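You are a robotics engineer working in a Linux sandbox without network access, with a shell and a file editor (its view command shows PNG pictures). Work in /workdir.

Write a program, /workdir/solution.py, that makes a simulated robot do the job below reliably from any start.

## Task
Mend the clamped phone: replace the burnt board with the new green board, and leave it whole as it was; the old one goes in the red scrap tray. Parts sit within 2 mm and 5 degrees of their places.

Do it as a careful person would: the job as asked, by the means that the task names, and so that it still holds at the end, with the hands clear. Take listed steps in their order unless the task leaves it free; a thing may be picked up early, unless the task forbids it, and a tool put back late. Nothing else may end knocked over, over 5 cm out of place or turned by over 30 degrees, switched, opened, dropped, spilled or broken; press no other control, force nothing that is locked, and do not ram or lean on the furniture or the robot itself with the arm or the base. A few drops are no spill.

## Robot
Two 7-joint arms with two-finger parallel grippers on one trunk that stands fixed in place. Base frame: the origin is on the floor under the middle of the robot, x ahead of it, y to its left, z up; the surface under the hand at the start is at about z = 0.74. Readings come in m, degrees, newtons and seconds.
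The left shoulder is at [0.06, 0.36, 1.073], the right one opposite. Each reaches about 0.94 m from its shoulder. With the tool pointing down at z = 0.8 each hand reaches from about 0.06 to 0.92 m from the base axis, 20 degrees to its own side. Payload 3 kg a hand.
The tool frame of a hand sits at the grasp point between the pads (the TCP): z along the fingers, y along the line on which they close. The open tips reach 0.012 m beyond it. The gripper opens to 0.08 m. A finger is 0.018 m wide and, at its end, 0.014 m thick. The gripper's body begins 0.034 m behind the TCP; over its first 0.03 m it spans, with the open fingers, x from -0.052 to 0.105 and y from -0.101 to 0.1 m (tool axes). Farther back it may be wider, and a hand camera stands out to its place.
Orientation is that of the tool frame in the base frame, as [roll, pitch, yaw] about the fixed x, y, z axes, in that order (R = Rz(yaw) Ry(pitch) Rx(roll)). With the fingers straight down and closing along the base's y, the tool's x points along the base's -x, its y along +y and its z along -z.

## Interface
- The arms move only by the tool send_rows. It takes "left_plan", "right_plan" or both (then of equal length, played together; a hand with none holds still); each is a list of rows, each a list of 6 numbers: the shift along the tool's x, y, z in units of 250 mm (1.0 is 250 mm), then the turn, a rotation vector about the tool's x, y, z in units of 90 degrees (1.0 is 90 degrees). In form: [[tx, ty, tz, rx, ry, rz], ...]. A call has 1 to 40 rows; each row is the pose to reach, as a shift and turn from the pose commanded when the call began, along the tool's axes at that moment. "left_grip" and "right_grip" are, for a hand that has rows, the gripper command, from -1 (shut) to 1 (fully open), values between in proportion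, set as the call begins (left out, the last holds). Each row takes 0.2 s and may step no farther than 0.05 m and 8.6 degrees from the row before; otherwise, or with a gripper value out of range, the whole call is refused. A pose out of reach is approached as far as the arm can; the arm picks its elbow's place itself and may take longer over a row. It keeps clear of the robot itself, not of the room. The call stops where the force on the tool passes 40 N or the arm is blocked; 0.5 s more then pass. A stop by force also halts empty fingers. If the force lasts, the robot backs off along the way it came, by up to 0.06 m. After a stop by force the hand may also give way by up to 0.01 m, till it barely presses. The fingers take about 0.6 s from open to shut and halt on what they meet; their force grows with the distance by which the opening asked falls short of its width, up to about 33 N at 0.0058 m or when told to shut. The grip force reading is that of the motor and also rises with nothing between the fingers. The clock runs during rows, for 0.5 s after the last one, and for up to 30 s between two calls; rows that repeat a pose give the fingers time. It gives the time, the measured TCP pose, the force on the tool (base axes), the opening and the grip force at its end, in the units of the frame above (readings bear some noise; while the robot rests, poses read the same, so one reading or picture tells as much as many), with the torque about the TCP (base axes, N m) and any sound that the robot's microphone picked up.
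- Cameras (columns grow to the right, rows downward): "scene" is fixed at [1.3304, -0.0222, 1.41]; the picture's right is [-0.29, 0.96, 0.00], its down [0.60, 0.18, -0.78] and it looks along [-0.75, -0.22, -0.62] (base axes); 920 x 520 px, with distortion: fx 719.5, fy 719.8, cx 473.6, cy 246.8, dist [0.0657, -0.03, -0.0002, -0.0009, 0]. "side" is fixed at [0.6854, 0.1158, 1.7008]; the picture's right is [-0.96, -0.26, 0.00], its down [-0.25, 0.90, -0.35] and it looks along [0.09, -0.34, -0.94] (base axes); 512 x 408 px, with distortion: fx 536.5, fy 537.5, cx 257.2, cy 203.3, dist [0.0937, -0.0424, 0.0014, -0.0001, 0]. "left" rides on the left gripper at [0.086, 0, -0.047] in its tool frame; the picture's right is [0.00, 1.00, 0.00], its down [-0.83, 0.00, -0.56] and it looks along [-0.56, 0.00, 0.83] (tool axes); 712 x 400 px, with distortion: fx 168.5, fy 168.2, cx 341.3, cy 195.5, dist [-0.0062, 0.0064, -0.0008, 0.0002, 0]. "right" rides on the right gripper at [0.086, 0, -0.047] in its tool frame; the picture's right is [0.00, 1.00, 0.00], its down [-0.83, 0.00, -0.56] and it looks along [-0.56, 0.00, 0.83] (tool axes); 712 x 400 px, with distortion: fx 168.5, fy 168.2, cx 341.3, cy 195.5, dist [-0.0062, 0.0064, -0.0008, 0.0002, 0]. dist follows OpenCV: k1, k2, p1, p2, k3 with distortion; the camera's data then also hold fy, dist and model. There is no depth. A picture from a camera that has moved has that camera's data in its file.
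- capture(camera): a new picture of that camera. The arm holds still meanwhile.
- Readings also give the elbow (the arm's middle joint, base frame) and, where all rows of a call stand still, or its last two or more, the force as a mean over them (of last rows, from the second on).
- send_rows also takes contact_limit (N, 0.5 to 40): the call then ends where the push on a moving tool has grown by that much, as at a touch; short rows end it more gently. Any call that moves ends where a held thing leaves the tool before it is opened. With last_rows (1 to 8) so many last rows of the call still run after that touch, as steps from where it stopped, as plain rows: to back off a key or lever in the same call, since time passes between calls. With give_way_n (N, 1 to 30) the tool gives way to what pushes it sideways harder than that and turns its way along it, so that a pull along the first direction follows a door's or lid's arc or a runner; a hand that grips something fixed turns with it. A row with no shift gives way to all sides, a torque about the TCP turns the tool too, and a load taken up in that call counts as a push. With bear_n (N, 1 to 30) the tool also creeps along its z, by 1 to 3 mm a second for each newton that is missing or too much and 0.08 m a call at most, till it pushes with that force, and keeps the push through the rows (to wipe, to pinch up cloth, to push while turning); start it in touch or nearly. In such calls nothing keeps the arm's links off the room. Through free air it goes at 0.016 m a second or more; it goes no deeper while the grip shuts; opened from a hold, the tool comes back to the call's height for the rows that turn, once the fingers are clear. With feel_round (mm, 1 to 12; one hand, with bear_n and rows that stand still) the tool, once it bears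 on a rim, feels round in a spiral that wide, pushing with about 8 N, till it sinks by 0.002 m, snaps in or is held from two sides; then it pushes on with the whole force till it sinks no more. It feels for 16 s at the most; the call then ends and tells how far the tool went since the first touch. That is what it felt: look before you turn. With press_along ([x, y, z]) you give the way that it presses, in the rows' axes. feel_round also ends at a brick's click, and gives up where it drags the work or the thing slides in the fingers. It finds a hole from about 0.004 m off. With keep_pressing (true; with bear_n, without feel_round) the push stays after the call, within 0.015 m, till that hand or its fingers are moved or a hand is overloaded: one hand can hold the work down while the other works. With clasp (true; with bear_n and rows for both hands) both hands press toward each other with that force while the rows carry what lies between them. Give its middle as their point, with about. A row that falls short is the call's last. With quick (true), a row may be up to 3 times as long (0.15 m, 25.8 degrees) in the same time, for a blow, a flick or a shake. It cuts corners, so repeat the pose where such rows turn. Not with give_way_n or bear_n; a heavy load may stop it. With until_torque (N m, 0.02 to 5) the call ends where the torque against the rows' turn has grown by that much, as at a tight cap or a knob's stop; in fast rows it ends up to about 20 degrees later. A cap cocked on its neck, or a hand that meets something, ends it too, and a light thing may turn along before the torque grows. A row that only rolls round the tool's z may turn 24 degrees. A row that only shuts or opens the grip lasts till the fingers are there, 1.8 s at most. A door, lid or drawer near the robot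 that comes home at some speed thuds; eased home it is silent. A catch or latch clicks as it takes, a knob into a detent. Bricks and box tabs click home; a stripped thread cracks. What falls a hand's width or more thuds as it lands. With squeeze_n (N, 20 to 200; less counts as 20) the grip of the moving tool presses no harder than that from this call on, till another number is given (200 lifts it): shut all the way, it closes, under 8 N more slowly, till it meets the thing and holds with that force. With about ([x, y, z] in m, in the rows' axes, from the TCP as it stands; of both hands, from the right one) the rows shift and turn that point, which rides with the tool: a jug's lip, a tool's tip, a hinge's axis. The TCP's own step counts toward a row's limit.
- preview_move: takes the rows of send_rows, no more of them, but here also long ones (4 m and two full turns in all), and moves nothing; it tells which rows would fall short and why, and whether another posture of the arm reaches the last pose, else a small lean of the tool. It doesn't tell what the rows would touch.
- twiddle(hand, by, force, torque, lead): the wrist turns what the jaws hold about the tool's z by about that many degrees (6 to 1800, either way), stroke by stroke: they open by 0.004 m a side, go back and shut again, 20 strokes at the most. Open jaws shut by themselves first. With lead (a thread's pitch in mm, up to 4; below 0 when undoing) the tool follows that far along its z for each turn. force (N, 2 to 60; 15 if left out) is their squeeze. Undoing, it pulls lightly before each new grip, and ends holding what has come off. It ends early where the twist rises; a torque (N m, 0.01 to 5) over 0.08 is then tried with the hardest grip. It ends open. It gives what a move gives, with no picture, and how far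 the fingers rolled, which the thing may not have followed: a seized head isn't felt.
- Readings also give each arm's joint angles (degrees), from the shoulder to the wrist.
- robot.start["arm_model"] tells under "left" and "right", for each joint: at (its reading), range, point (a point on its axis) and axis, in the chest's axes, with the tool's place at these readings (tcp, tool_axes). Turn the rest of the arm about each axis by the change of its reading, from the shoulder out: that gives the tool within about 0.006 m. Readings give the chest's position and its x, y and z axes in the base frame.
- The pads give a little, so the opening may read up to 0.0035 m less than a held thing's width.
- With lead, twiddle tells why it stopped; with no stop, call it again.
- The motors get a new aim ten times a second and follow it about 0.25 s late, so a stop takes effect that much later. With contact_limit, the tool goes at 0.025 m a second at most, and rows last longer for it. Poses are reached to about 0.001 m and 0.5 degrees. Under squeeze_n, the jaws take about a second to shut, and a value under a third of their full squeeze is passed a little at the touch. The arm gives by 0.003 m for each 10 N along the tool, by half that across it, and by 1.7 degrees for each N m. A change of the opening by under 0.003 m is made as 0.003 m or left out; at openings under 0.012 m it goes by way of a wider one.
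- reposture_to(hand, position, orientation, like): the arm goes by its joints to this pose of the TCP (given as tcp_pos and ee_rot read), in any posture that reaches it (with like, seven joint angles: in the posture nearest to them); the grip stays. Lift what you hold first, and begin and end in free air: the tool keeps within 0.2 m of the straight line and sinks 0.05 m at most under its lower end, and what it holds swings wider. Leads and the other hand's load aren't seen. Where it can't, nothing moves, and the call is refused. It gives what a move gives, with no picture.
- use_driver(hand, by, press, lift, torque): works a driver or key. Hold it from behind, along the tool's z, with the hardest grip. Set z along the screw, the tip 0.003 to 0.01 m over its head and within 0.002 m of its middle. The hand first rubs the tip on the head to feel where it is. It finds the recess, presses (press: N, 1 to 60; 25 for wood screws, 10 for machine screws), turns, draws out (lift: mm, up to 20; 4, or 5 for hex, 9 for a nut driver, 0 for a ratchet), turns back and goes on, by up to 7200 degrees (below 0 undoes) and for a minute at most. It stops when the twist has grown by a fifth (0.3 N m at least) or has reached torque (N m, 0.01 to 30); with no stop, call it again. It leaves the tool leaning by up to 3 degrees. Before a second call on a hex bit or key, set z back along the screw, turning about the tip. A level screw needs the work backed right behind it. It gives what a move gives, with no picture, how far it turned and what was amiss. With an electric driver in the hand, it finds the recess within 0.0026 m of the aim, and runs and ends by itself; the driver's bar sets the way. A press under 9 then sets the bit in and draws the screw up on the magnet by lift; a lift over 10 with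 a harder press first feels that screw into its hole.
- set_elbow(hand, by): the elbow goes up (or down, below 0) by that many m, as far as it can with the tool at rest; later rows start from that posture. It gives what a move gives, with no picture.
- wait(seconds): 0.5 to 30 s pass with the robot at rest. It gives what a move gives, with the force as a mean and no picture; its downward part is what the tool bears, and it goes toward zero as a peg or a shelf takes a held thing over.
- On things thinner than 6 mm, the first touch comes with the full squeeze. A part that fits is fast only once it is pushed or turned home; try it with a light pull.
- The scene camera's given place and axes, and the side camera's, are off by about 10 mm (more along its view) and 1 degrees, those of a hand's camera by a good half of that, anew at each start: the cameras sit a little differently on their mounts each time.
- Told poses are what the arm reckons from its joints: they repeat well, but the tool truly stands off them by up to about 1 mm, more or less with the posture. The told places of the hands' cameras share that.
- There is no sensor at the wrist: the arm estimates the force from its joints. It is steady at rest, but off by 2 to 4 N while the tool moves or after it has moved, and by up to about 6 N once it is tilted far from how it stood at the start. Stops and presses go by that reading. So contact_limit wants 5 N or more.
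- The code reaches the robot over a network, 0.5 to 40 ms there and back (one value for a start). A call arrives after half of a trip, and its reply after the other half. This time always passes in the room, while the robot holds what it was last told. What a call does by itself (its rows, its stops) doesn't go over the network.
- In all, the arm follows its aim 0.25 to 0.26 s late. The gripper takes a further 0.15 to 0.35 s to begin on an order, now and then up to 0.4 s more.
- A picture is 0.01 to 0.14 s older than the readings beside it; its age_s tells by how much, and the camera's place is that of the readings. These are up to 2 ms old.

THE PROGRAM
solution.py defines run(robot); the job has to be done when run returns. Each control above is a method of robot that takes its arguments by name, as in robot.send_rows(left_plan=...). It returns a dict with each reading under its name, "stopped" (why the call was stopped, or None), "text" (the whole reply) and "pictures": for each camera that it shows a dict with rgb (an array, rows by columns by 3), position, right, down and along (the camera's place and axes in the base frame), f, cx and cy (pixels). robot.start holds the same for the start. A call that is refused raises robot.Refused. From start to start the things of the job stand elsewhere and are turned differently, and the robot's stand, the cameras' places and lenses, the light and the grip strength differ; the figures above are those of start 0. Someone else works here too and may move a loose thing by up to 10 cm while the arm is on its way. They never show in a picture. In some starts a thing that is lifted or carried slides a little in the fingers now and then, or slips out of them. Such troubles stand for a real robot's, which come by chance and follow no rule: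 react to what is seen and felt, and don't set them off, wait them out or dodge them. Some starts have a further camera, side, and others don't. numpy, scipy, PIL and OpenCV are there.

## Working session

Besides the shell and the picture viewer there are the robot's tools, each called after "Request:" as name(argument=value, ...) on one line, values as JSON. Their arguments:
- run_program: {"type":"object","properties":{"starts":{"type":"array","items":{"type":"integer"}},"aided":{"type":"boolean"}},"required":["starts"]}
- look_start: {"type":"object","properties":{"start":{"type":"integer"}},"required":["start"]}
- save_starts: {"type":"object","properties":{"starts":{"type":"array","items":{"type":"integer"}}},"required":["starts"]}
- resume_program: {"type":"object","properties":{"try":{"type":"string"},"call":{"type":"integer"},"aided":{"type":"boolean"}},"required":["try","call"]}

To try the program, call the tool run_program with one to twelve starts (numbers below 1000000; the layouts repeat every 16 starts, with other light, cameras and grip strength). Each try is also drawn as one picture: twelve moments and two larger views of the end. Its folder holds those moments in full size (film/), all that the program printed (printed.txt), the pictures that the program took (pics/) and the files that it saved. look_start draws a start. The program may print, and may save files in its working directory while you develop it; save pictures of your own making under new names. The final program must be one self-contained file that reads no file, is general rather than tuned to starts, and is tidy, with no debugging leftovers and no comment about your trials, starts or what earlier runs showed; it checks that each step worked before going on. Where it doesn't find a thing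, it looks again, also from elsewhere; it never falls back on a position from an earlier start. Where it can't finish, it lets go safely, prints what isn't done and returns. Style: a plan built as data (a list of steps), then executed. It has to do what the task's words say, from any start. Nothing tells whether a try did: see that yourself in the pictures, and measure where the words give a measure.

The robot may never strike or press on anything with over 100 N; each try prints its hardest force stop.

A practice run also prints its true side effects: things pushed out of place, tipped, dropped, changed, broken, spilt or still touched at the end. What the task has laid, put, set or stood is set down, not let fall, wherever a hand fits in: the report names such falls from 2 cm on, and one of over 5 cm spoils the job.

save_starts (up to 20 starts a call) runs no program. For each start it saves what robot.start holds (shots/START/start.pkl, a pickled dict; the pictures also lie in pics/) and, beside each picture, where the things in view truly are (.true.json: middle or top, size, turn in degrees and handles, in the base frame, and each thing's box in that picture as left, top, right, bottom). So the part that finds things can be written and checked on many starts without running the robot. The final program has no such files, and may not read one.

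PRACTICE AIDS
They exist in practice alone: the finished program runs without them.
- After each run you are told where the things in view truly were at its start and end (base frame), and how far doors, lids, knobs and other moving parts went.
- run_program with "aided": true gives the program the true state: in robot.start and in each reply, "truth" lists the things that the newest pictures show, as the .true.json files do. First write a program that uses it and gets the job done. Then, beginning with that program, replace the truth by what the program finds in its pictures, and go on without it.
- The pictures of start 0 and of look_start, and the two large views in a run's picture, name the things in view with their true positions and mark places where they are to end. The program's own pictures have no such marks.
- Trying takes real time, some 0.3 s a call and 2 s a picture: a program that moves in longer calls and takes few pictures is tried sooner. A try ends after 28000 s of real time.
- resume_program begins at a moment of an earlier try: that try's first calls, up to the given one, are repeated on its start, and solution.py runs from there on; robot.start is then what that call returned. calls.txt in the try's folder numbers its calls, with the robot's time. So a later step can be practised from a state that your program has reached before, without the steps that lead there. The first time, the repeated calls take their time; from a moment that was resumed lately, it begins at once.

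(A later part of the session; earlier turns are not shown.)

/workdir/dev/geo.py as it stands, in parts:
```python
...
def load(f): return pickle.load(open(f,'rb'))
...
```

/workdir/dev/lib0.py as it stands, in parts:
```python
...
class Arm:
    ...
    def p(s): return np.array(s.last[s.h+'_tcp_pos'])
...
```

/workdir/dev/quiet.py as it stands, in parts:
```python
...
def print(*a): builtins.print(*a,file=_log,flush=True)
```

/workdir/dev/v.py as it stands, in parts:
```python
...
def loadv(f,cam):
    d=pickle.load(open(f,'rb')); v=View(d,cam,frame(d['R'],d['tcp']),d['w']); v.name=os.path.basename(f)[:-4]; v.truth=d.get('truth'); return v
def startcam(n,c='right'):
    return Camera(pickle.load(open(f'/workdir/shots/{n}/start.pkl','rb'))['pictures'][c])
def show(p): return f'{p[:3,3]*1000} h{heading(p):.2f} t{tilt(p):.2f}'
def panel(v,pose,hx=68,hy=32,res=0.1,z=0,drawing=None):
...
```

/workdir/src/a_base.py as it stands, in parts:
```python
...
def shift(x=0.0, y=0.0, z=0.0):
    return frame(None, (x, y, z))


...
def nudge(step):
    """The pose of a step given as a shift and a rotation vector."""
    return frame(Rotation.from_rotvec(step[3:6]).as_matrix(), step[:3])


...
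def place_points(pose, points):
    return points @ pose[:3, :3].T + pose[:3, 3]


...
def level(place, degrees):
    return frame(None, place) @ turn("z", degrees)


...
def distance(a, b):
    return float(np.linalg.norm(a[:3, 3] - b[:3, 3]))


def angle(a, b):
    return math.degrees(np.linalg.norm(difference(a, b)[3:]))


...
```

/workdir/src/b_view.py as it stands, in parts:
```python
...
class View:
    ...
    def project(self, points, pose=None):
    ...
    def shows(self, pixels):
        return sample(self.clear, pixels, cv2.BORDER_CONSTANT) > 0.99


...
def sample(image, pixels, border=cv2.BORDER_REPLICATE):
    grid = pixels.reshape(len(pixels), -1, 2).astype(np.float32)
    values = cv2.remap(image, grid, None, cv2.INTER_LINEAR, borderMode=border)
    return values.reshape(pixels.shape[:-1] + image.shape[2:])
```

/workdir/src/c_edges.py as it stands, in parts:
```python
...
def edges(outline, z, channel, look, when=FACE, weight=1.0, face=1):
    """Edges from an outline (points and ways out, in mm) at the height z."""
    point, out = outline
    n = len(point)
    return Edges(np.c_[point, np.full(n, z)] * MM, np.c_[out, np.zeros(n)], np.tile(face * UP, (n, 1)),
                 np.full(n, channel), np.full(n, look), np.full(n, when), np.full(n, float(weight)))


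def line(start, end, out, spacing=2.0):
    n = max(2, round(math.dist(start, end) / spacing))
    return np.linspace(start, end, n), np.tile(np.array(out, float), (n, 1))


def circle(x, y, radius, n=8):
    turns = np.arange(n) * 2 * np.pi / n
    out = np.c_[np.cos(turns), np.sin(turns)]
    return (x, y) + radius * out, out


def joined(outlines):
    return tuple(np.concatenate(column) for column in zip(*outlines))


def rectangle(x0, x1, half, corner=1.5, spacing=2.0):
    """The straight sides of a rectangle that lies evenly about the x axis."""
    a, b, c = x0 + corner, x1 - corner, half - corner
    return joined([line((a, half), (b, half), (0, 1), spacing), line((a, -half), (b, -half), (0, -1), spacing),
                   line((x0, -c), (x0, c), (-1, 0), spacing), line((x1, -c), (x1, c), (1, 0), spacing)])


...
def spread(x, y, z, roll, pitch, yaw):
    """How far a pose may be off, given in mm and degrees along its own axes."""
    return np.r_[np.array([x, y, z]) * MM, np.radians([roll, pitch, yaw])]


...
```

```bash
cd /workdir; cat dev/v.py dev/lib0.py dev/quiet.py dev/e6.py; cat t.py
```

```text
import pickle, glob, json, sys, os
for _f in sorted(glob.glob('/workdir/src/[a-e]_*.py')): exec(open(_f).read())
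np.set_printoptions(suppress=True,precision=2,linewidth=150)
def loadv(f,cam):
    d=pickle.load(open(f,'rb')); v=View(d,cam,frame(d['R'],d['tcp']),d['w']); v.name=os.path.basename(f)[:-4]; v.truth=d.get('truth'); return v
def startcam(n,c='right'):
    return Camera(pickle.load(open(f'/workdir/shots/{n}/start.pkl','rb'))['pictures'][c])
def show(p): return f'{p[:3,3]*1000} h{heading(p):.2f} t{tilt(p):.2f}'
def panel(v,pose,hx=68,hy=32,res=0.1,z=0,drawing=None):
    X,Y=np.meshgrid(np.arange(-hx,hx,res),np.arange(hy,-hy,-res))
    uv=v.project(place_points(pose,np.stack([X,Y,np.full_like(X,z)],-1)*MM)).astype(np.float32)
    im=cv2.remap(v.rgb,uv,None,cv2.INTER_CUBIC); im=np.ascontiguousarray((np.clip(im/1.7,0,1)**0.8*255).astype(np.uint8)[:,:,::-1])
    for k in range(-300,301,10):
        x=int(round((k+hx)/res)); y=int(round((hy-k)/res))
        cv2.putText(im,str(k),(x-10,14),0,0.4,(0,255,255),1); cv2.putText(im,str(k),(2,y+4),0,0.4,(0,255,255),1)
        for j in range(-300,301,10): cv2.circle(im,(x,int(round((hy-j)/res))),1,(0,0,255),-1)
    return im
import math, pickle, time, os
import numpy as np, cv2
from scipy.spatial.transform import Rotation as Rot

def rpy(a): return Rot.from_euler('xyz', a, degrees=True).as_matrix()
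def down(yaw, lean=0.0, side=0.0):
    """tool down; yaw = heading of tool x in base; lean about tool y"""
    return Rot.from_euler('z', yaw, degrees=True).as_matrix() @ np.diag([1.,-1,-1]) @ Rot.from_euler('yx', [lean, side], degrees=True).as_matrix()
class Arm:
    def __init__(s, robot, hand='right'):
        s.r=robot; s.h=hand; s.last=robot.start; s.log=[]
    @property
    def p(s): return np.array(s.last[s.h+'_tcp_pos'])
    @property
    def R(s): return rpy(s.last[s.h+'_ee_rot'])
    @property
    def F(s): return np.array(s.last[s.h+'_contact_force'])
    @property
    def w(s): return s.last[s.h+'_gripper_width']
    def show(s,tag=''):
        l=s.last;h=s.h
        print(tag,'t',l['time'],'p',l[h+'_tcp_pos'],l[h+'_ee_rot'],'F',l[h+'_contact_force'],'T',l[h+'_torque'],'w',l[h+'_gripper_width'],l[h+'_finger_force'],'q',l[h+'_joint angles'],'stop',l['stopped'], {k:v for k,v in l.items() if 'sound' in k})
    def rows(s,p,R,step=0.03,turn=7,hold=0):
        R=s.R if R is None else R
        d=s.R.T@(np.array(p)-s.p); rv=Rot.from_matrix(s.R.T@R).as_rotvec(degrees=True)
        n=max(1,math.ceil(np.linalg.norm(d)/step),math.ceil(np.linalg.norm(rv)/turn)); n=min(n,40-hold)
        rows=[list(map(float,np.r_[d/0.25,rv/90]*(i+1)/n)) for i in range(n)]
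        return rows+[rows[-1]]*hold
    def go(s,p,R=None,step=0.03,hold=0,grip=None,tag='go',**kw):
        a={s.h+'_plan':s.rows(p,R,step,hold=hold)}
        if grip is not None: a[s.h+'_grip']=grip/0.04-1
        s.last=s.r.send_rows(**a,**kw); s.show(tag); return s.last
    def grip(s,w,n=1,**kw):
        s.last=s.r.send_rows(**{s.h+'_plan':[[0]*6]*n,s.h+'_grip':w/0.04-1},**kw); s.show('grip'); return s.last
    def cap(s,name,cam=None):
        cam=cam or s.h
        r=s.r.capture(camera=cam)
        d=dict(r['pictures'][cam]); d['tcp']=s.p; d['R']=s.R; d['w']=s.w; d['truth']=r.get('truth'); d['text']=r['text']
        pickle.dump(d,open(name+'.pkl','wb')); cv2.imwrite(name+'.png',d['rgb'][:,:,::-1])
        return r
def tr(r,names=None):
    for t in r.get('truth') or []:
        if t['name'] in ('repair leaflet','repair job board','phone vice','scrap','red scrap tray','rear shell'): continue
        if names and not any(n in t['name'] for n in names): continue
        print('   T',t['name'],t.get('centre'),t.get('size'),t.get('yaw'),t.get('tilt'),t.get('foot_top_z'))
def fine(a,p,R=None,n=3,**kw):
    R=a.R if R is None else R
    a.go(p,R,**kw)
    for i in range(n):
        if np.linalg.norm(a.p-p)<0.00025: break
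        a.go(p,R,tag='  fix')
def heard(r): 
    h=[l for l in r['text'].split('\n') if l.startswith('heard')]
    if h: print('   ',h)
def _show(s,tag=''):
    l=s.last;h=s.h
    print(tag,l['time'],l[h+'_tcp_pos'],l[h+'_ee_rot'],'F',l[h+'_contact_force'],'w',l[h+'_gripper_width'],l[h+'_finger_force'],(l['stopped'] or '')[:60],l.get('heard',''))
Arm.show=_show
class Arm2(Arm):
    """tracks the commanded pose"""
    def sync(s): s.cp=s.p; s.cR=s.R
    def to(s,p,R=None,step=0.03,hold=0,grip=None,tag='to',ease=False,**kw):
        R=s.cR if R is None else R
        d=s.cR.T@(np.array(p)-s.cp); rv=Rot.from_matrix(s.cR.T@R).as_rotvec(degrees=True)
        n=max(1,math.ceil(np.linalg.norm(d)/step),math.ceil(np.linalg.norm(rv)/7)); n=min(n,40-hold)
        u=(np.arange(n)+1)/n
        if ease:
            n=2*n+1; u=(np.arange(n)+1)/n; u=u*u*(3-2*u)
        rows=[list(map(float,np.r_[d/0.25,rv/90]*k)) for k in u]; rows+= [rows[-1]]*hold
        a={s.h+'_plan':rows}
        if grip is not None: a[s.h+'_grip']=grip/0.04-1
        s.last=s.r.send_rows(**a,**kw); s.cp=np.array(p,float); s.cR=R
        s.err(tag)
        if np.linalg.norm(s.p-s.cp)>0.008 and not s.last['stopped']: print('SHORT',[l for l in s.last['text'].split('\n') if not l.startswith(('left_','right_','chest'))]); s.sync()
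        if s.last['stopped']: s.sync()
        return s.last
    def err(s,tag):
        l=s.last
        print(tag,l['time'],np.round(s.cp,4),'e',np.round((s.p-s.cp)*1000,1),np.round(Rot.from_matrix(s.R@s.cR.T).as_rotvec(degrees=True),1),'F',l[s.h+'_contact_force'],'w',s.w,(l['stopped'] or '')[:40],l.get('heard',''))
import builtins
_log=open('log.txt','w')
def print(*a): builtins.print(*a,file=_log,flush=True)
def run(robot):
    a=Arm2(robot); a.sync(); T={}; cnt=[0]
    a.err=lambda tag: None; a.show=lambda tag='': None
    def look(tag):
        cnt[0]+=1
        r=a.cap(f'g{cnt[0]:02d}_{tag}')
        for t in r['truth']:
            if 'centre' in t: T[t['name']]=t
        return r
    def to(p,R=None,**kw):
        r=a.to(p,R,**kw)
        if r['stopped'] and 'contact_limit' not in kw: print('   STOP',r['time'],r['stopped'],a.p,a.w)
        if r.get('heard'): print('   heard',r['time'],r['heard'])
        if not r['stopped'] and np.linalg.norm(a.p-a.cp)<0.002 and not kw.get('hold'): a.cp=a.cp+0.3*(a.p-a.cp)
        return r
    def rel(n):
        t=T[n]; return np.round((np.array(t['centre'])-a.p)*1000,0), t['yaw'], t['tilt'], a.w
    def Rof(n):
        y=(T[n]['yaw']-90+180)%360-180
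        return down(y)
    def pick(n,dz,w):
        for k in range(4):
            c=np.array(T[n]['centre']); R=Rof(n)
            to([c[0],c[1],max(0.825,0)],R,grip=w+0.014); look('over')
            if np.linalg.norm(np.array(T[n]['centre'])-c)>0.002: print('   MOVED',n,c,T[n]); continue
            z=T[n]['foot_top_z'][0]+dz
            to([c[0],c[1],z+0.012],R); look('near')
            if np.linalg.norm(np.array(T[n]['centre'])-c)>0.002: print('   MOVED2',n,c,T[n]); continue
            to([c[0],c[1],z],R,step=0.004,contact_limit=8)
            a.grip(0); g=a.w
            to(a.cp+[0,0,0.012],step=0.003); to([c[0],c[1],0.825]); look('held')
            print('pick',n,a.last['time'],g,rel(n))
            if a.w>w-0.004: return True
    def put(n,c,zfoot,w,phone=False):
        to([c[0],c[1],0.825],down(90)); look('carried'); print('  carried',a.last['time'],rel(n))
        if a.w<w-0.004: print('   LOST',T[n]); return False
        off=np.array(T[n]['centre'])-a.p; dz=a.p[2]-T[n]['foot_top_z'][0]
        off=np.where(abs(off)<0.0012,0,off)
        p=np.array([c[0]-off[0],c[1]-off[1],zfoot+dz])
        to(p+[0,0,0.012]); look('pre'); print('  pre',a.last['time'],rel(n))
        if a.w<w-0.004: print('   LOST',T[n]); return False
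        if phone:
            to(p+[0,0,-0.002],step=0.002,hold=2); print('  down',np.round((a.p-p)*1000,1),a.F)
            if a.p[2]-p[2]>0.0012 and n!='front cover':
                rows=[[float(0.0015*k/16*math.cos(k*math.pi/4)/0.25),float(0.0015*k/16*math.sin(k*math.pi/4)/0.25),0,0,0,0] for k in range(1,17)]+[[0]*6]*2
                a.last=robot.send_rows(right_plan=rows); print('  wiggled',np.round((a.p-p)*1000,1),a.F)
            if n=='front cover':
                for k in range(10):
                    r=to(a.cp+[0,0,-0.002],hold=2); print('  press',np.round((a.p-p)*1000,1),a.F)
                    if r.get('heard') or a.F[2]>28: break
            to([a.p[0],a.p[1],a.p[2]],hold=1)
        else: to(p+[0,0,-0.002],contact_limit=6)
        a.grip(w+0.012); to([p[0],p[1],0.825]); look('left'); print('  left',T[n]['centre'],T[n]['yaw'],T[n]['tilt'])
        return True
    def move(n,dz,w,c,zf,phone=False):
        for k in range(3):
            if pick(n,dz,w) and put(n,c() if callable(c) else c,zf,w,phone): return
    to([0.70,-0.203,0.92],down(90)); look('far')
    to([0.836,-0.25,0.84],down(90)); look('phone')
    to([0.836,-0.25,0.815],down(90)); look('phone')
    to([0.836,-0.203,0.825],down(90))
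    move('front cover',0.0145,0.052,[0.53,-0.203],0.740)
    move('keypad',0.012,0.046,[0.72,-0.105],0.748)
    move('small screen',0.012,0.046,[0.72,-0.31],0.748)
    move('burnt board',0.012,0.044,lambda: T['red scrap tray']['centre'],0.764)
    move('new green board',0.0115,0.044,[0.836,-0.203],0.782,True)
    move('small screen',0.0122,0.046,[0.836,-0.231],0.785,True)
    move('keypad',0.0122,0.046,[0.836,-0.1755],0.785,True)
    move('front cover',0.0145,0.052,[0.836,-0.203],0.778,True)
    to([0.836,-0.25,0.825],down(90)); look('end')
    to([0.70,-0.203,0.92],down(90))
exec(open('dev/v.py').read())
from scipy.optimize import minimize
cam=startcam(0); print(cam.grey)
d='runs/012_start0/'
vs=[loadv(d+f'k_phone_0{i}.pkl',cam) for i in (0,1,2,3,4,5,6,7)]+[loadv(d+f'k_open_{i}.pkl',cam) for i in (17,18,19,20,21)]
def keys(px,py):
    g=joined([line(((i-1.5)*px,j*py-3.5),((i-1.5)*px,j*py+3.5),(1,0)) for i in range(4) for j in (-1,0,1)]+[line(((i-2)*px-2,j*py),((i-2)*px+2,j*py),(0,1)) for i in range(5) for j in (-.5,.5)])
    return edges(g,0,'light',GROOVE)
out=edges(rectangle(-20,20,17.8,3),0,'light',BRIGHTER)
# per-view coarse find
for v in vs:
    best=max((fit(keys(8.1,12)+out,level((0.836+dx,-0.179+dy,0.792),90),[v],spread(10,10,0.01,.03,.03,3),(4,2.5,1.5)) for dx in (-.004,0,.004) for dy in (-0.012,-.008,-.004,0,.004)),key=lambda r:r[1])
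    print(v.name,show(best[0]),round(best[1],2)); v.best=best[0]
from scipy.optimize import least_squares
pts=np.array([[x,y,0] for x in (-.015,.015) for y in (-.015,.015)])
tg=[v.project(place_points(v.best,pts)) for v in vs]
r=least_squares(lambda x: np.concatenate([(v.project(place_points(level((x[6],x[7],0.792),x[8]),pts),v.told@nudge(x[:6]))-t).ravel() for v,t in zip(vs,tg)]+[x[:6]/MOUNT*.3]),np.r_[np.zeros(6),.836,-.179,90],x_scale=1e-3,loss='soft_l1')
cam.mount=nudge(r.x[:6]); print(r.x*1000); p=level((r.x[6],r.x[7],0.792),r.x[8])
for px,py in ((8,12),(8.1,12),(8.2,12),(8,12.2),(8.2,12.2),(7.9,11.8)):
    q,s=fit(keys(px,py),p,vs,spread(10,10,0.01,.03,.03,3),(2.5,1.5,1.5,1.5),calibrate=True); print(px,py,show(q),round(s,3),difference(np.eye(4),cam.mount)*1000)
q,s=fit(keys(8,12),p,vs,spread(10,10,0.01,.03,.03,3),(2.5,1.5,1.5,1.5),calibrate=True)
np.save('dev/mount0.npy',cam.mount)
for v in vs: print(v.name,difference(q,fit(keys(8,12),q,[v],LYING,(1.5,1.5))[0])[[0,1,2,5]]*1000)
```

```bash
cd /workdir; cat dev/e8.py dev/mont.py; ls runs/012_start0; python dev/mont.py v.png 2 1 0 0 712 400 runs/012_start0/k_phone_00.png runs/012_start0/k_phone_01.png runs/012_start0/k_phone_02.png runs/012_start0/k_phone_03.png runs/012_start0/k_phone_06.png runs/012_start0/k_phone_07.png
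```

```text
def run(robot):
    a=Arm2(robot); D=down(90); a.sync(); L=Arm2(robot,'left'); L.sync()
    a.to([0.70,-0.203,0.92],D)
    n=[0]
    def views(tag,c,zs=(0.835,),yaws=(90,135,180),close=True):
        for yaw in yaws:
            for z in zs:
                d=np.array([math.cos(math.radians(yaw)),math.sin(math.radians(yaw))])
                a.to([c[0]-0.06*d[0],c[1]-0.06*d[1],c[2]+z-0.79],down(yaw),hold=2); a.cap(f'k_{tag}_{n[0]:02d}'); n[0]+=1
        if close:
          for dy in (-0.04,-0.075,-0.11):
            a.to([c[0],c[1]+dy,c[2]+0.025],D,hold=2); a.cap(f'k_{tag}_{n[0]:02d}'); n[0]+=1
        a.to([c[0],c[1],0.84],D)
    def under(tag):
        a.to([0.6,-0.15,0.9],D)
        Rr=np.array([[0,0,1.],[1,0,0],[0,1,0]]).T
        Rr=np.array([[-1,0,0.],[0,0,1],[0,1,0]]).T
        a.to([0.55,-0.15,1.0],down(180))
        a.to([0.55,-0.06,1.0],Rr)
        Rl=np.array([[-1,0,0.],[0,0,-1],[0,-1,0]]).T
        L.to([0.55,0.1,1.0],Rl)
        L.to([0.60,-0.01,1.0],Rl,hold=2); print(a.last['right_joint angles'],L.last['left_joint angles']); L.cap('u_'+tag)
        L.to([0.55,0.1,1.0],Rl)
        a.to([0.55,-0.15,1.0],down(180)); a.to([0.6,-0.15,0.9],D)
    def take(c,z,w):
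        a.to([c[0],c[1],0.83],D,grip=w+0.014); a.to([c[0],c[1],z],D,step=0.008); a.grip(0)
        a.to(a.cp+[0,0,0.012],step=0.003); a.to([c[0],c[1],0.84])
    def put(c,z,w):
        a.to([c[0],c[1],0.84],D); a.to([c[0],c[1],z+0.012],D); a.to([c[0],c[1],z-0.002],D,contact_limit=6); a.grip(w+0.012); a.to([c[0],c[1],0.84],D)
    a.to([0.70,-0.203,0.92],down(10)); a.to([0.70,-0.203,0.92],D); a.sync()
    views('phone',[0.836,-0.203,0.79],zs=(0.83,0.88),yaws=(90,135,180))
    views('new',[0.714,-0.203,0.768],yaws=(90,),zs=(0.85,))
    take([0.836,-0.203],0.7925,0.052); under('cover'); put([0.68,0.02],0.7545,0.052)
    views('cover',[0.68,0.02,0.755],yaws=(90,))
    views('open',[0.836,-0.203,0.79])
    take([0.836,-0.1755],0.7975,0.046); under('keypad'); put([0.72,-0.105],0.7605,0.046)
    views('keypad',[0.72,-0.125,0.755],yaws=(90,))
    take([0.836,-0.231],0.7978,0.046); under('screen'); put([0.70,-0.31],0.7605,0.046)
    views('burnt',[0.836,-0.203,0.79],yaws=(90,))
    take([0.836,-0.203],0.7925,0.044); under('burnt'); put([0.55,0.02],0.7525,0.044)
    views('shell',[0.836,-0.203,0.79])
    take([0.714,-0.203],0.766,0.044); under('new'); put([0.47,0.02],0.7525,0.044)
    a.to([0.70,-0.25,0.86],D,hold=2); a.cap('k_pad')
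    a.to([0.70,-0.33,0.83],D,hold=2); a.cap('k_screen')
import sys, cv2, numpy as np
# mont.py out cols scale x0 y0 x1 y1 files...
out=sys.argv[1]; cols=int(sys.argv[2]); sc=float(sys.argv[3]); x0,y0,x1,y1=map(int,sys.argv[4:8])
ims=[]
for f in sys.argv[8:]:
    im=cv2.imread(f)[y0:y1,x0:x1]
    im=cv2.resize(im,None,fx=sc,fy=sc,interpolation=cv2.INTER_CUBIC if sc>1 else cv2.INTER_AREA)
    cv2.putText(im,f.split('/')[-1][:-4],(5,20),0,0.6,(0,255,255),2); ims.append(im)
while len(ims)%cols: ims.append(np.zeros_like(ims[0]))
cv2.imwrite(out,np.vstack([np.hstack(ims[i:i+cols]) for i in range(0,len(ims),cols)]))
calls.txt
film
film.png
k_burnt_27.pkl
k_burnt_27.png
k_burnt_28.pkl
k_burnt_28.png
k_burnt_29.pkl
k_burnt_29.png
k_burnt_30.pkl
k_burnt_30.png
k_cover_13.pkl
k_cover_13.png
k_cover_14.pkl
k_cover_14.png
k_cover_15.pkl
k_cover_15.png
k_cover_16.pkl
k_cover_16.png
k_keypad_23.pkl
k_keypad_23.png
k_keypad_24.pkl
k_keypad_24.png
k_keypad_25.pkl
k_keypad_25.png
k_keypad_26.pkl
k_keypad_26.png
k_new_09.pkl
k_new_09.png
k_new_10.pkl
k_new_10.png
k_new_11.pkl
k_new_11.png
k_new_12.pkl
k_new_12.png
k_open_17.pkl
k_open_17.png
k_open_18.pkl
k_open_18.png
k_open_19.pkl
k_open_19.png
k_open_20.pkl
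k_open_20.png
k_open_21.pkl
k_open_21.png
k_open_22.pkl
k_open_22.png
k_pad.pkl
k_pad.png
k_phone_00.pkl
k_phone_00.png
k_phone_01.pkl
k_phone_01.png
k_phone_02.pkl
k_phone_02.png
k_phone_03.pkl
k_phone_03.png
k_phone_04.pkl
k_phone_04.png
k_phone_05.pkl
k_phone_05.png
k_phone_06.pkl
k_phone_06.png
k_phone_07.pkl
k_phone_07.png
k_phone_08.pkl
k_phone_08.png
k_screen.pkl
k_screen.png
k_shell_31.pkl
k_shell_31.png
k_shell_32.pkl
k_shell_32.png
k_shell_33.pkl
k_shell_33.png
k_shell_34.pkl
k_shell_34.png
k_shell_35.pkl
k_shell_35.png
k_shell_36.pkl
k_shell_36.png
log.txt
pics
printed.txt
solution.py
u_burnt.pkl
u_burnt.png
u_cover.pkl
u_cover.png
u_keypad.pkl
u_keypad.png
u_new.pkl
u_new.png
u_screen.pkl
u_screen.png
```

View /workdir/v.png

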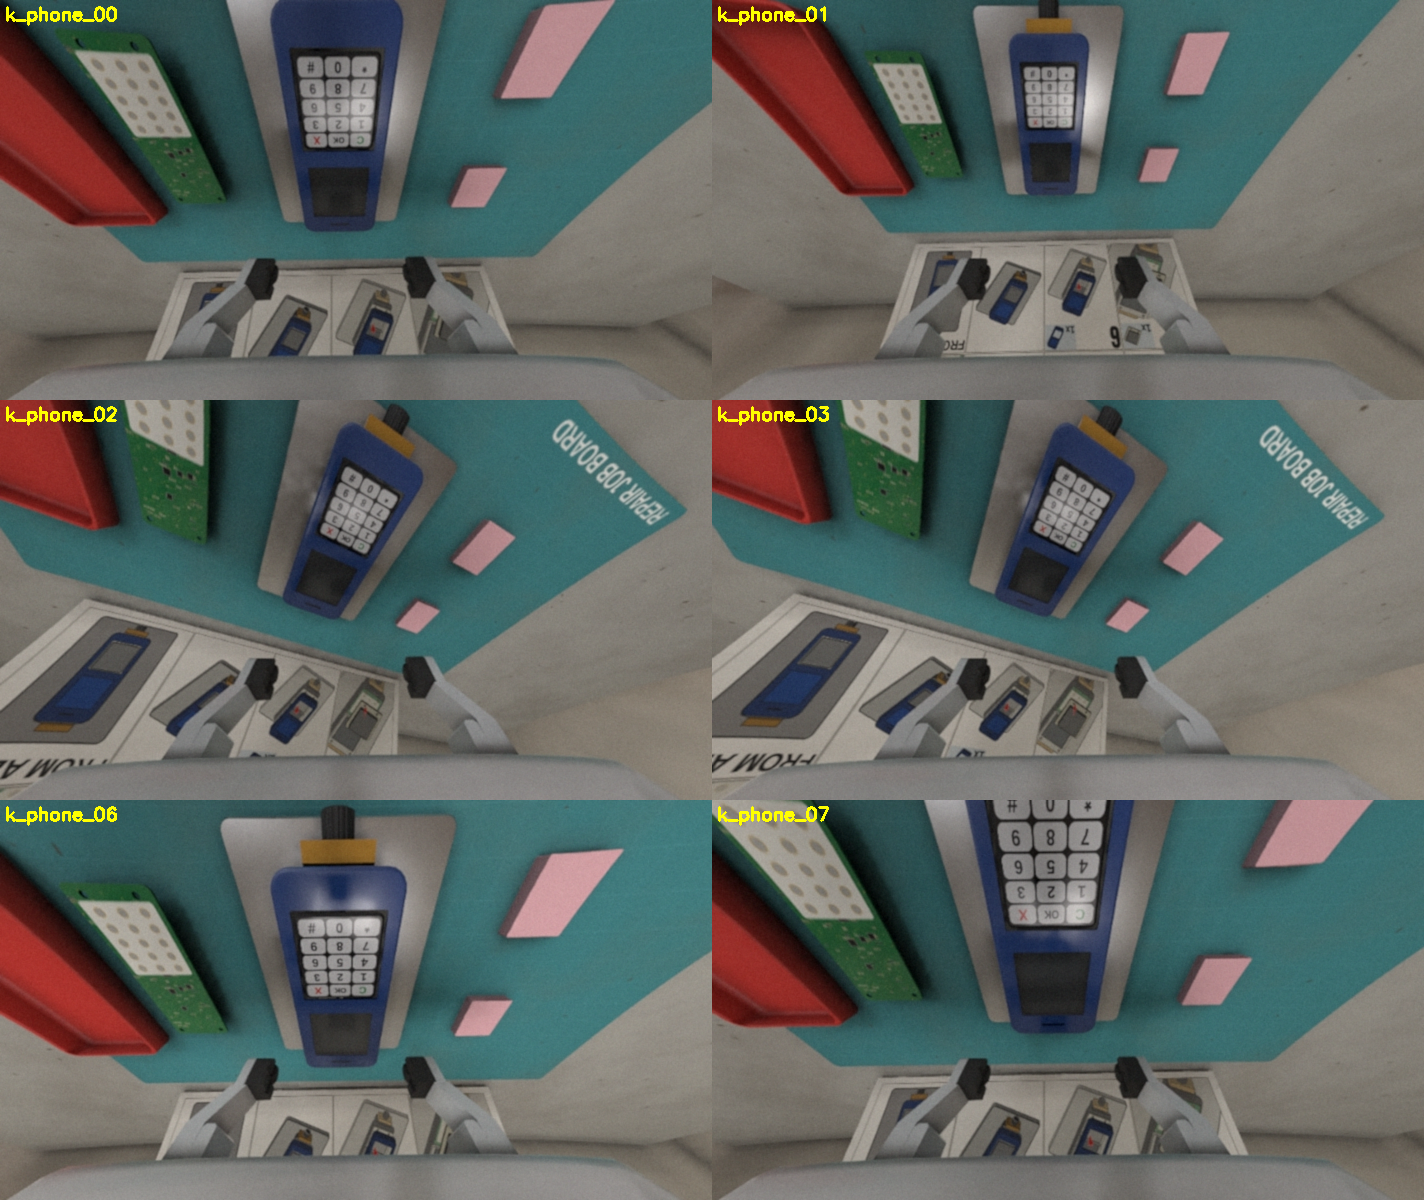

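View /workdir/start0/pics/000_scene.png

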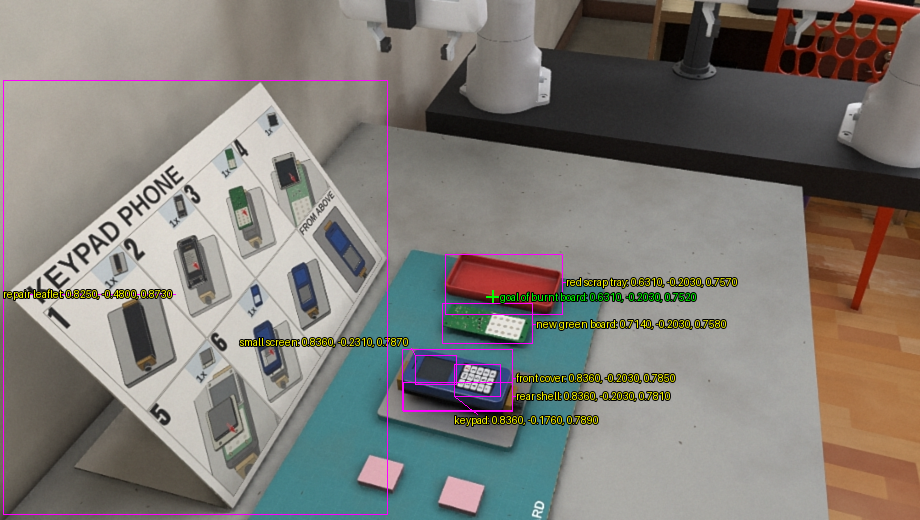

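```bash
cd /workdir; cat > t2.py <<'E'
exec(open('dev/v.py').read())
for run,n in (('007_start1',1),('007_start3',3),('008_start6',6),('008_start9',9),('008_start12',12),('008_start14',14)):
    cam=startcam(n); st=pickle.load(open(f'/workdir/shots/{n}/start.pkl','rb'))['pictures']['right']['rgb']
    fs=sorted(glob.glob(f'runs/{run}/g*.pkl'))[::4]
    print(run,cam.grey,'start',np.percentile(st.mean(2),70).round(),st[370:395,250:450].mean().round())
    print('  p70',[int(np.percentile(pickle.load(open(f,'rb'))['rgb'].mean(2),70)) for f in fs])
    print('  mean',[int(pickle.load(open(f,'rb'))['rgb'].mean()) for f in fs])
    print('  body',[int(pickle.load(open(f,'rb'))['rgb'][370:395,250:450].mean()) for f in fs])
E
python t2.py; python dev/mont.py v.png 3 0.9 150 0 600 300 runs/007_start{1,2,3,4}/g02_phone.png runs/008_start{5,6,7,8,9,10,11,12,13,14,15}/g02_phone.png
```

```text
007_start1 [1.05 1.01 0.94] start 135.0 141.0
  p70 [123, 103, 124, 138, 111, 115, 114, 105, 111, 118, 128, 108, 122]
  mean [108, 94, 106, 120, 94, 92, 93, 88, 97, 101, 108, 98, 108]
  body [110, 102, 117, 111, 96, 102, 93, 105, 103, 107, 116, 106, 121]
007_start3 [1.05 1.01 0.93] start 130.0 133.0
  p70 [122, 98, 132, 145, 106, 107, 127, 104, 111, 113, 134, 118, 117]
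  mean [104, 87, 107, 124, 92, 88, 101, 87, 97, 97, 115, 101, 103]
  body [137, 130, 134, 157, 132, 134, 150, 146, 137, 137, 150, 139, 148]
008_start6 [1.1  1.03 0.87] start 126.0 116.0
  p70 [130, 117, 120, 134, 128, 120, 128, 94, 113, 125, 120, 132, 131, 112]
  mean [117, 101, 106, 120, 107, 97, 109, 78, 97, 106, 101, 114, 112, 97]
  body [129, 123, 131, 124, 124, 115, 130, 106, 119, 127, 117, 126, 133, 117]
008_start9 [1.02 1.   0.98] start 151.0 153.0
  p70 [150, 123, 154, 164, 132, 147, 157, 116, 131, 164, 158, 156, 142]
  mean [130, 109, 129, 141, 111, 119, 127, 100, 112, 138, 134, 134, 122]
  body [140, 128, 151, 148, 125, 141, 147, 137, 129, 159, 151, 155, 143]
008_start12 [1.07 1.02 0.91] start 140.0 145.0
  p70 [167, 123, 161, 161, 140, 133, 149, 114, 144, 150, 156, 134, 132]
  mean [146, 110, 136, 141, 116, 102, 120, 97, 121, 124, 133, 114, 112]
  body [174, 141, 172, 162, 142, 137, 153, 150, 151, 154, 160, 142, 141]
008_start14 [1.03 1.02 0.94] start 157.0 164.0
  p70 [156, 134, 168, 167, 145, 143, 153, 132, 146, 152, 174, 156, 136]
  mean [135, 124, 139, 145, 121, 112, 121, 112, 125, 128, 147, 136, 120]
  body [139, 137, 158, 133, 128, 110, 124, 148, 134, 134, 155, 146, 132]
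```

View /workdir/v.png

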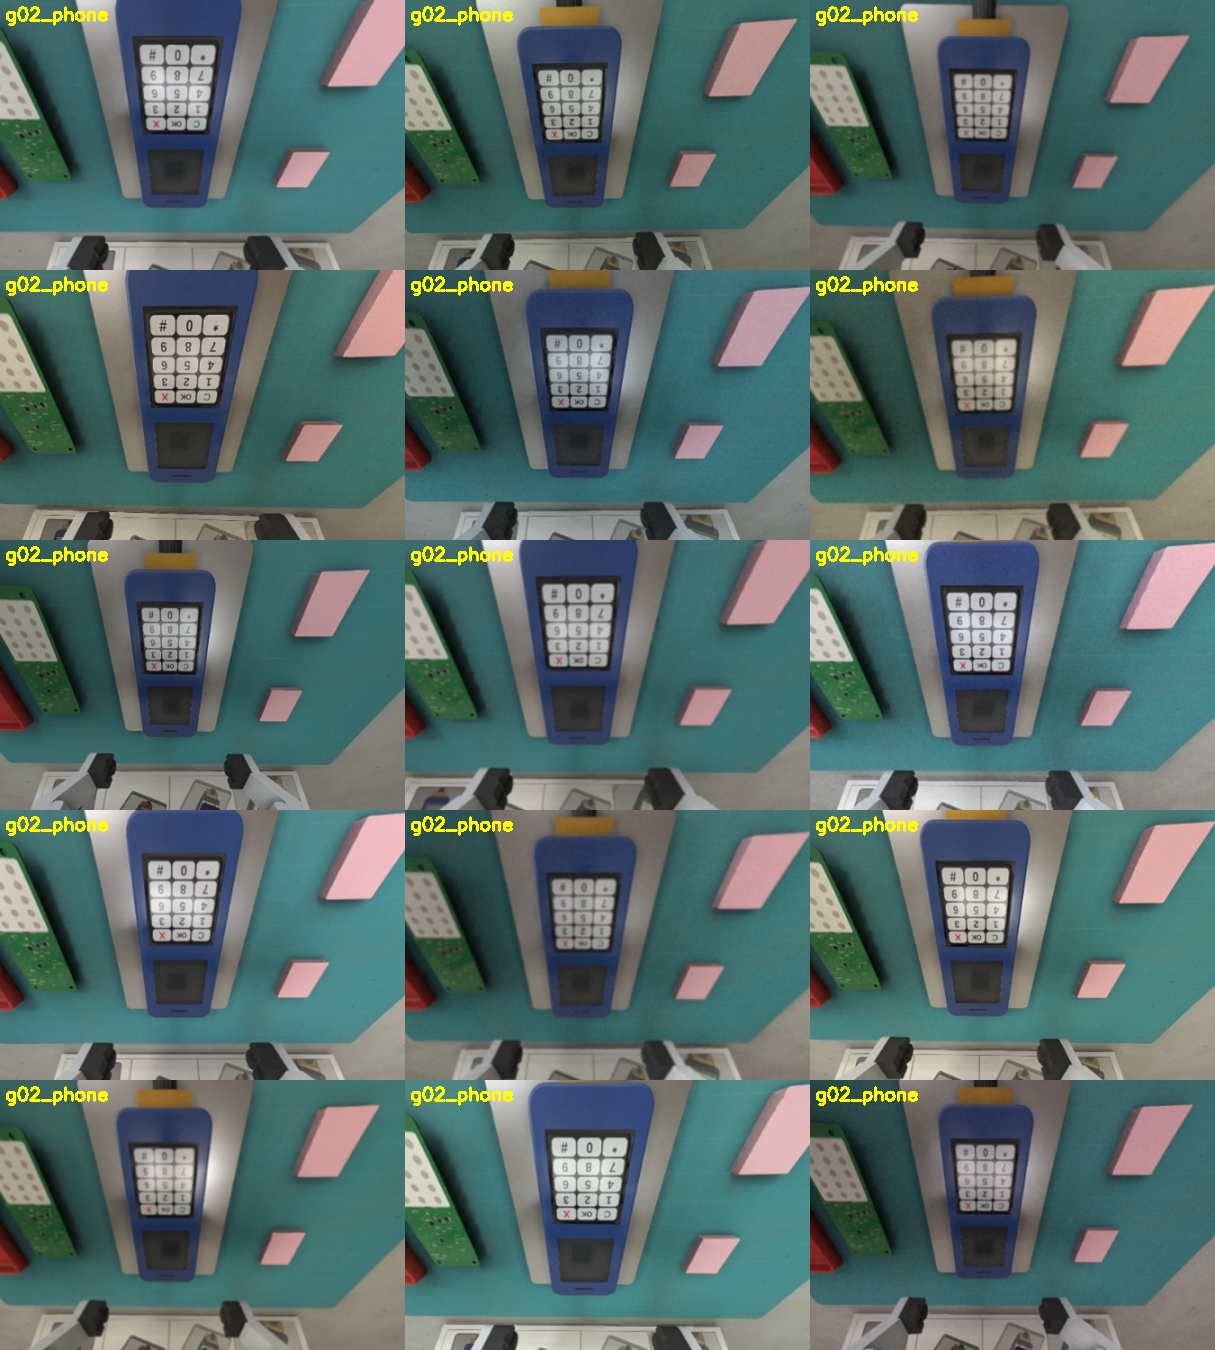

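```bash
cd /workdir; cat > src/d_search.py <<'E'


# ------------------------------------------------------------------ searching pictures for a coloured sketch

CELL = 1.5


def traits(rgb):
    """Brightness and two measures of colour, on a common scale."""
    mean = rgb.mean(axis=-1)
    return np.stack([np.log(mean + 0.25), (rgb[..., 0] - rgb[..., 1]) / (mean + 0.15),
                     (rgb[..., 2] - rgb[..., 1]) / (mean + 0.15)], axis=-1).astype(np.float32)


def plan_view(view, pose, half):
    """The picture as it would lie on the x-y plane of pose, half cells each way, and where it is known."""
    steps = np.arange(-2 * half, 2 * half + 1) * CELL * MM / 2
    x, y = np.meshgrid(steps, steps)
    pixels = view.project(place_points(pose, np.stack([x, y, np.zeros_like(x)], axis=-1)))
    rgb = cv2.GaussianBlur(sample(view.rgb, pixels), (0, 0), 1.4)[::2, ::2]
    return rgb, view.shows(pixels)[::2, ::2]


def stencil(sketch, degrees):
    """A sketch (patches x0, x1, y0, y1, colour; None leaves a hole) turned and painted, and each cell's weight."""
    half = math.ceil(max(math.hypot(max(-p[0], p[1]), max(-p[2], p[3])) for p in sketch) / CELL)
    steps = np.arange(-2 * half, 2 * half + 1) * CELL / 2
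    u, v = np.meshgrid(steps, steps)
    c, s = math.cos(math.radians(degrees)), math.sin(math.radians(degrees))
    x, y = c * u + s * v, c * v - s * u
    paint = np.zeros(x.shape + (4,), np.float32)
    for x0, x1, y0, y1, colour in sketch:
        paint[(x >= x0) & (x <= x1) & (y >= y0) & (y <= y1)] = (*colour, 1) if colour else 0
    paint = cv2.GaussianBlur(paint, (0, 0), 1.8)[::2, ::2]
    weight = paint[..., 3] ** 2 / (paint[..., 3] ** 2).sum()
    pattern = traits(paint[..., :3] / (paint[..., 3:] + 1e-6))
    pattern[..., 0] -= (pattern[..., 0] * weight).sum()
    return pattern, weight


def search(sketch, view, planes, radius, turns, keep=4):
    """The best places of a sketch on the planes, within radius of their origins: (likeness, pose), best first."""
    stencils = [stencil(sketch, degrees) for degrees in turns]
    span = math.ceil(radius / (CELL * MM))
    found = []
    for plane in planes:
        rgb, known = plan_view(view, plane, span + len(stencils[0][1]) // 2)
        rgb[~known] = 0.8
        image = traits(rgb)
        light, energy = np.ascontiguousarray(image[..., 0]), (image ** 2).sum(axis=2)
        for degrees, (pattern, weight) in zip(turns, stencils):
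            common = cv2.matchTemplate(image, pattern * weight[..., None], cv2.TM_CCORR)
            own = cv2.matchTemplate(energy, weight, cv2.TM_CCORR) - cv2.matchTemplate(light, weight, cv2.TM_CCORR) ** 2
            likeness = 2 * common / (own + (pattern ** 2 * weight[..., None]).sum())
            for _ in range(2):
                _, best, _, cell = cv2.minMaxLoc(likeness)
                found.append((best, plane @ level([(k - span) * CELL * MM for k in cell] + [0], degrees)))
                cv2.circle(likeness, cell, 12, -1, -1)
    kept = []
    for likeness, pose in sorted(found, key=lambda item: -item[0]):
        if len(kept) < keep and all(distance(pose, other) > 0.012 or angle(pose, other) > 25 for _, other in kept):
            kept.append((likeness, pose))
    return kept
E
cat > t.py <<'E'
exec(open('dev/v.py').read())
import time
cam=startcam(0)
d='runs/012_start0/'
vs=[loadv(d+f'k_phone_0{i}.pkl',cam) for i in range(9)]
BL=(0.3,0.45,0.9);DK=(.35,.35,.35);WH=(1.2,1.2,1.2)
sk=[(-60,60,-26,26,BL),(2,46,-20,20,DK),(4,44,-18,18,WH),(-48,-8,-19,19,DK)]
ims=[]
for v in vs:
    t=time.time()
    r=search(sk,v,[level((0.83,-0.2,0.791),0)],0.05,range(0,360,6))
    print(v.name,round(time.time()-t,2),[(round(a,2),show(b)) for a,b in r[:2]])
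    ims.append(panel(v,r[0][1],res=0.2))
cv2.imwrite('v.png',np.vstack([np.hstack(ims[i:i+2]) for i in (0,2,6)]))
E
python t.py
```

```text
k_phone_00 0.38 [(0.8, '[ 834.5 -210.5  791. ] h90.00 t0.00'), (0.6, '[ 846.5 -212.   791. ] h60.00 t0.00')]
k_phone_01 0.38 [(0.81, '[ 834.5 -212.   791. ] h90.00 t0.00'), (0.66, '[ 846.5 -213.5  791. ] h66.00 t0.00')]
k_phone_02 0.37 [(0.82, '[ 837.5 -212.   791. ] h90.00 t0.00'), (0.55, '[ 815. -248.  791.] h-156.00 t0.00')]
k_phone_03 0.38 [(0.81, '[ 837.5 -212.   791. ] h90.00 t0.00'), (0.55, '[ 815. -248.  791.] h-156.00 t0.00')]
k_phone_04 0.37 [(0.82, '[ 839.  -210.5  791. ] h90.00 t0.00'), (0.56, '[ 827. -212.  791.] h108.00 t0.00')]
k_phone_05 0.37 [(0.82, '[ 839. -212.  791.] h90.00 t0.00'), (0.56, '[ 827. -212.  791.] h108.00 t0.00')]
k_phone_06 0.37 [(0.74, '[ 836. -209.  791.] h90.00 t0.00'), (0.5, '[ 809.  -243.5  791. ] h-162.00 t0.00')]
k_phone_07 0.37 [(0.7, '[ 834.5 -210.5  791. ] h90.00 t0.00'), (0.54, '[ 845. -215.  791.] h60.00 t0.00')]
k_phone_08 0.37 [(0.51, '[ 834.5 -210.5  791. ] h90.00 t0.00'), (0.45, '[ 845. -251.  791.] h42.00 t0.00')]
```

View /workdir/v.png

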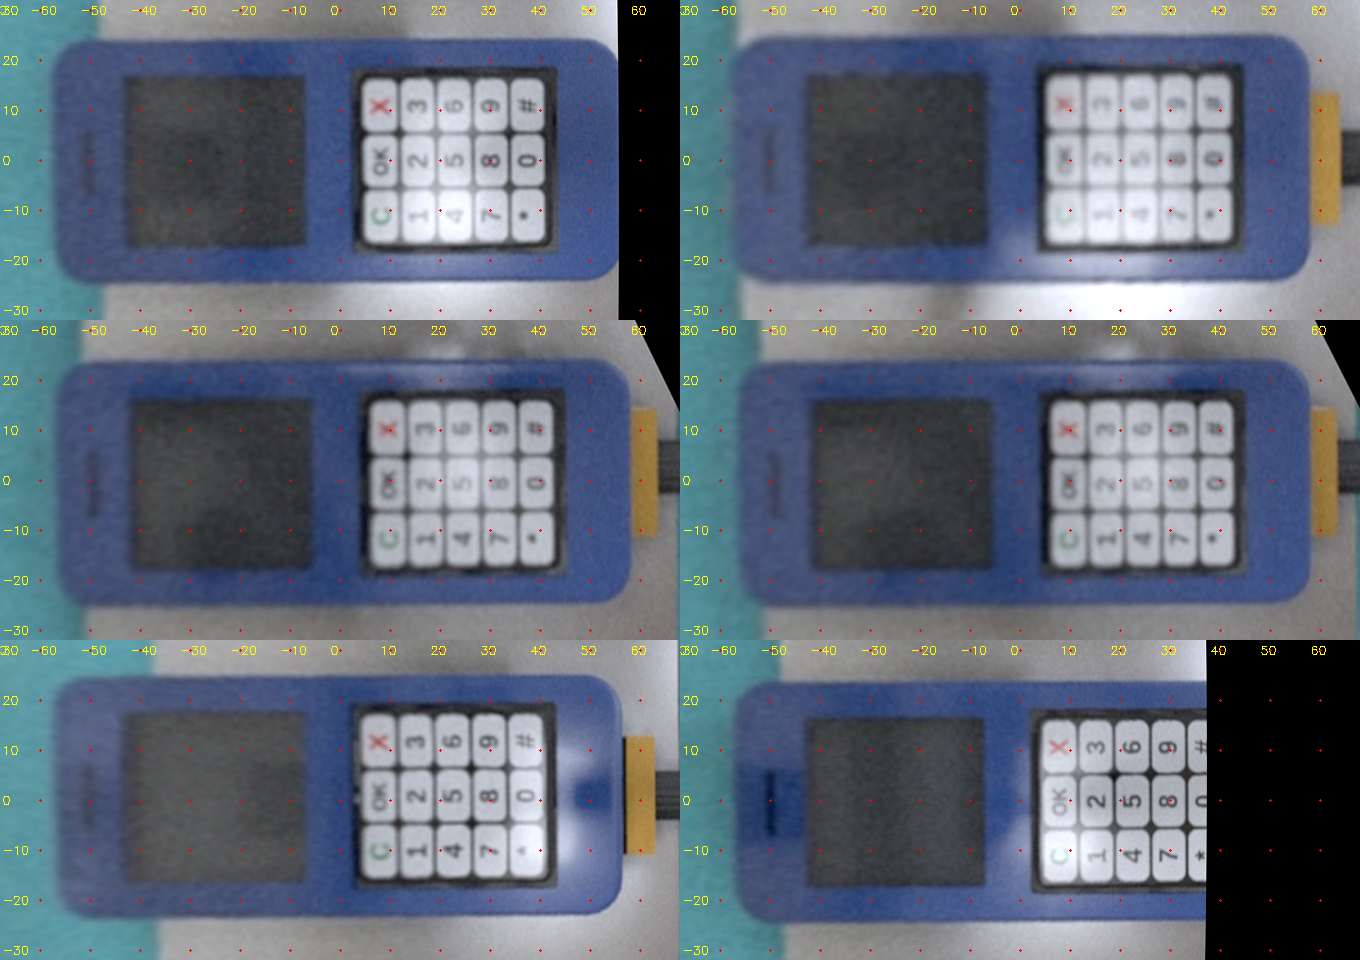

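```bash
cd /workdir; cat > t.py <<'E'
exec(open('dev/v.py').read())
from scipy.optimize import least_squares
cam=startcam(0)
d='runs/012_start0/'
vs=[loadv(d+f'k_phone_0{i}.pkl',cam) for i in range(8)]
BL=(0.3,0.45,0.9);DK=(.35,.35,.35);WH=(1.2,1.2,1.2)
sk=[(-60,60,-26,26,BL),(2,46,-20,20,DK),(4,44,-18,18,WH),(-48,-8,-19,19,DK)]
def keys(px,py):
    g=joined([line(((i-1.5)*px,j*py-3.5),((i-1.5)*px,j*py+3.5),(1,0)) for i in range(4) for j in (-1,0,1)]+[line(((i-2)*px-2,j*py),((i-2)*px+2,j*py),(0,1)) for i in range(5) for j in (-.5,.5)])
    return edges(g,0,'light',GROOVE)
ij=np.array([[i,j] for i in (-1.5,1.5) for j in (-1,1)])
tg=[]
for v in vs:
    r=search(sk,v,[level((0.83,-0.2,0.791),0)],0.05,range(84,97,6))[0][1]
    p,s=fit(keys(7.35,11)+edges(rectangle(-18.2,18.2,16.3,3),0,'light',BRIGHTER),r@shift(.0235,0,0),[v],spread(5,5,5,1,1,3),(3,2.5,1.5))
    p,s=fit(keys(7.35,11),p,[v],spread(5,5,5,3,3,3),(1.5,1.5))
    print(v.name,show(p),round(s,2)); v.p=p
    tg.append(v.project(place_points(p,np.c_[ij*(7.35,11),np.zeros(4)]*MM)))
def res(x):
    pts=place_points(level((x[6],x[7],0.792),x[8]),np.c_[ij*x[9:11],np.zeros(4)])
    return np.concatenate([(v.project(pts,v.told@nudge(x[:6]))-t).ravel() for v,t in zip(vs,tg)]+[x[:6]/MOUNT*.05])
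r=least_squares(res,np.r_[np.zeros(6),.836,-.179,90,.0077,.0115],x_scale=1e-3)
print(r.x*1000,np.degrees(r.x[3:6]),np.abs(r.fun[:-6]).reshape(len(vs),-1).max(1))
np.save('dev/mount0.npy',nudge(r.x[:6]))
E
python t.py
```

```text
k_phone_00 [ 834.52 -187.71  790.6 ] h90.41 t0.95 1.0
k_phone_01 [ 834.21 -188.02  791.98] h90.38 t0.30 1.0
k_phone_02 [ 838.06 -187.54  791.23] h90.38 t0.42 1.0
k_phone_03 [ 838.13 -187.51  791.11] h90.39 t0.26 1.0
k_phone_04 [ 838.5  -187.17  791.34] h90.37 t0.35 1.0
k_phone_05 [ 838.67 -187.38  791.21] h90.38 t0.43 1.0
k_phone_06 [ 835.07 -186.69  790.51] h90.36 t0.69 0.99
k_phone_07 [ 834.61 -188.02  789.96] h90.36 t0.72 0.99
[    0.83    -4.24    -8.37     7.12     2.57    15.68   836.29  -179.14 89706.51     7.61    11.39] [0.41 0.15 0.9 ] [0.4  0.13 0.14 0.19 0.28 0.43 0.26 0.12]
```

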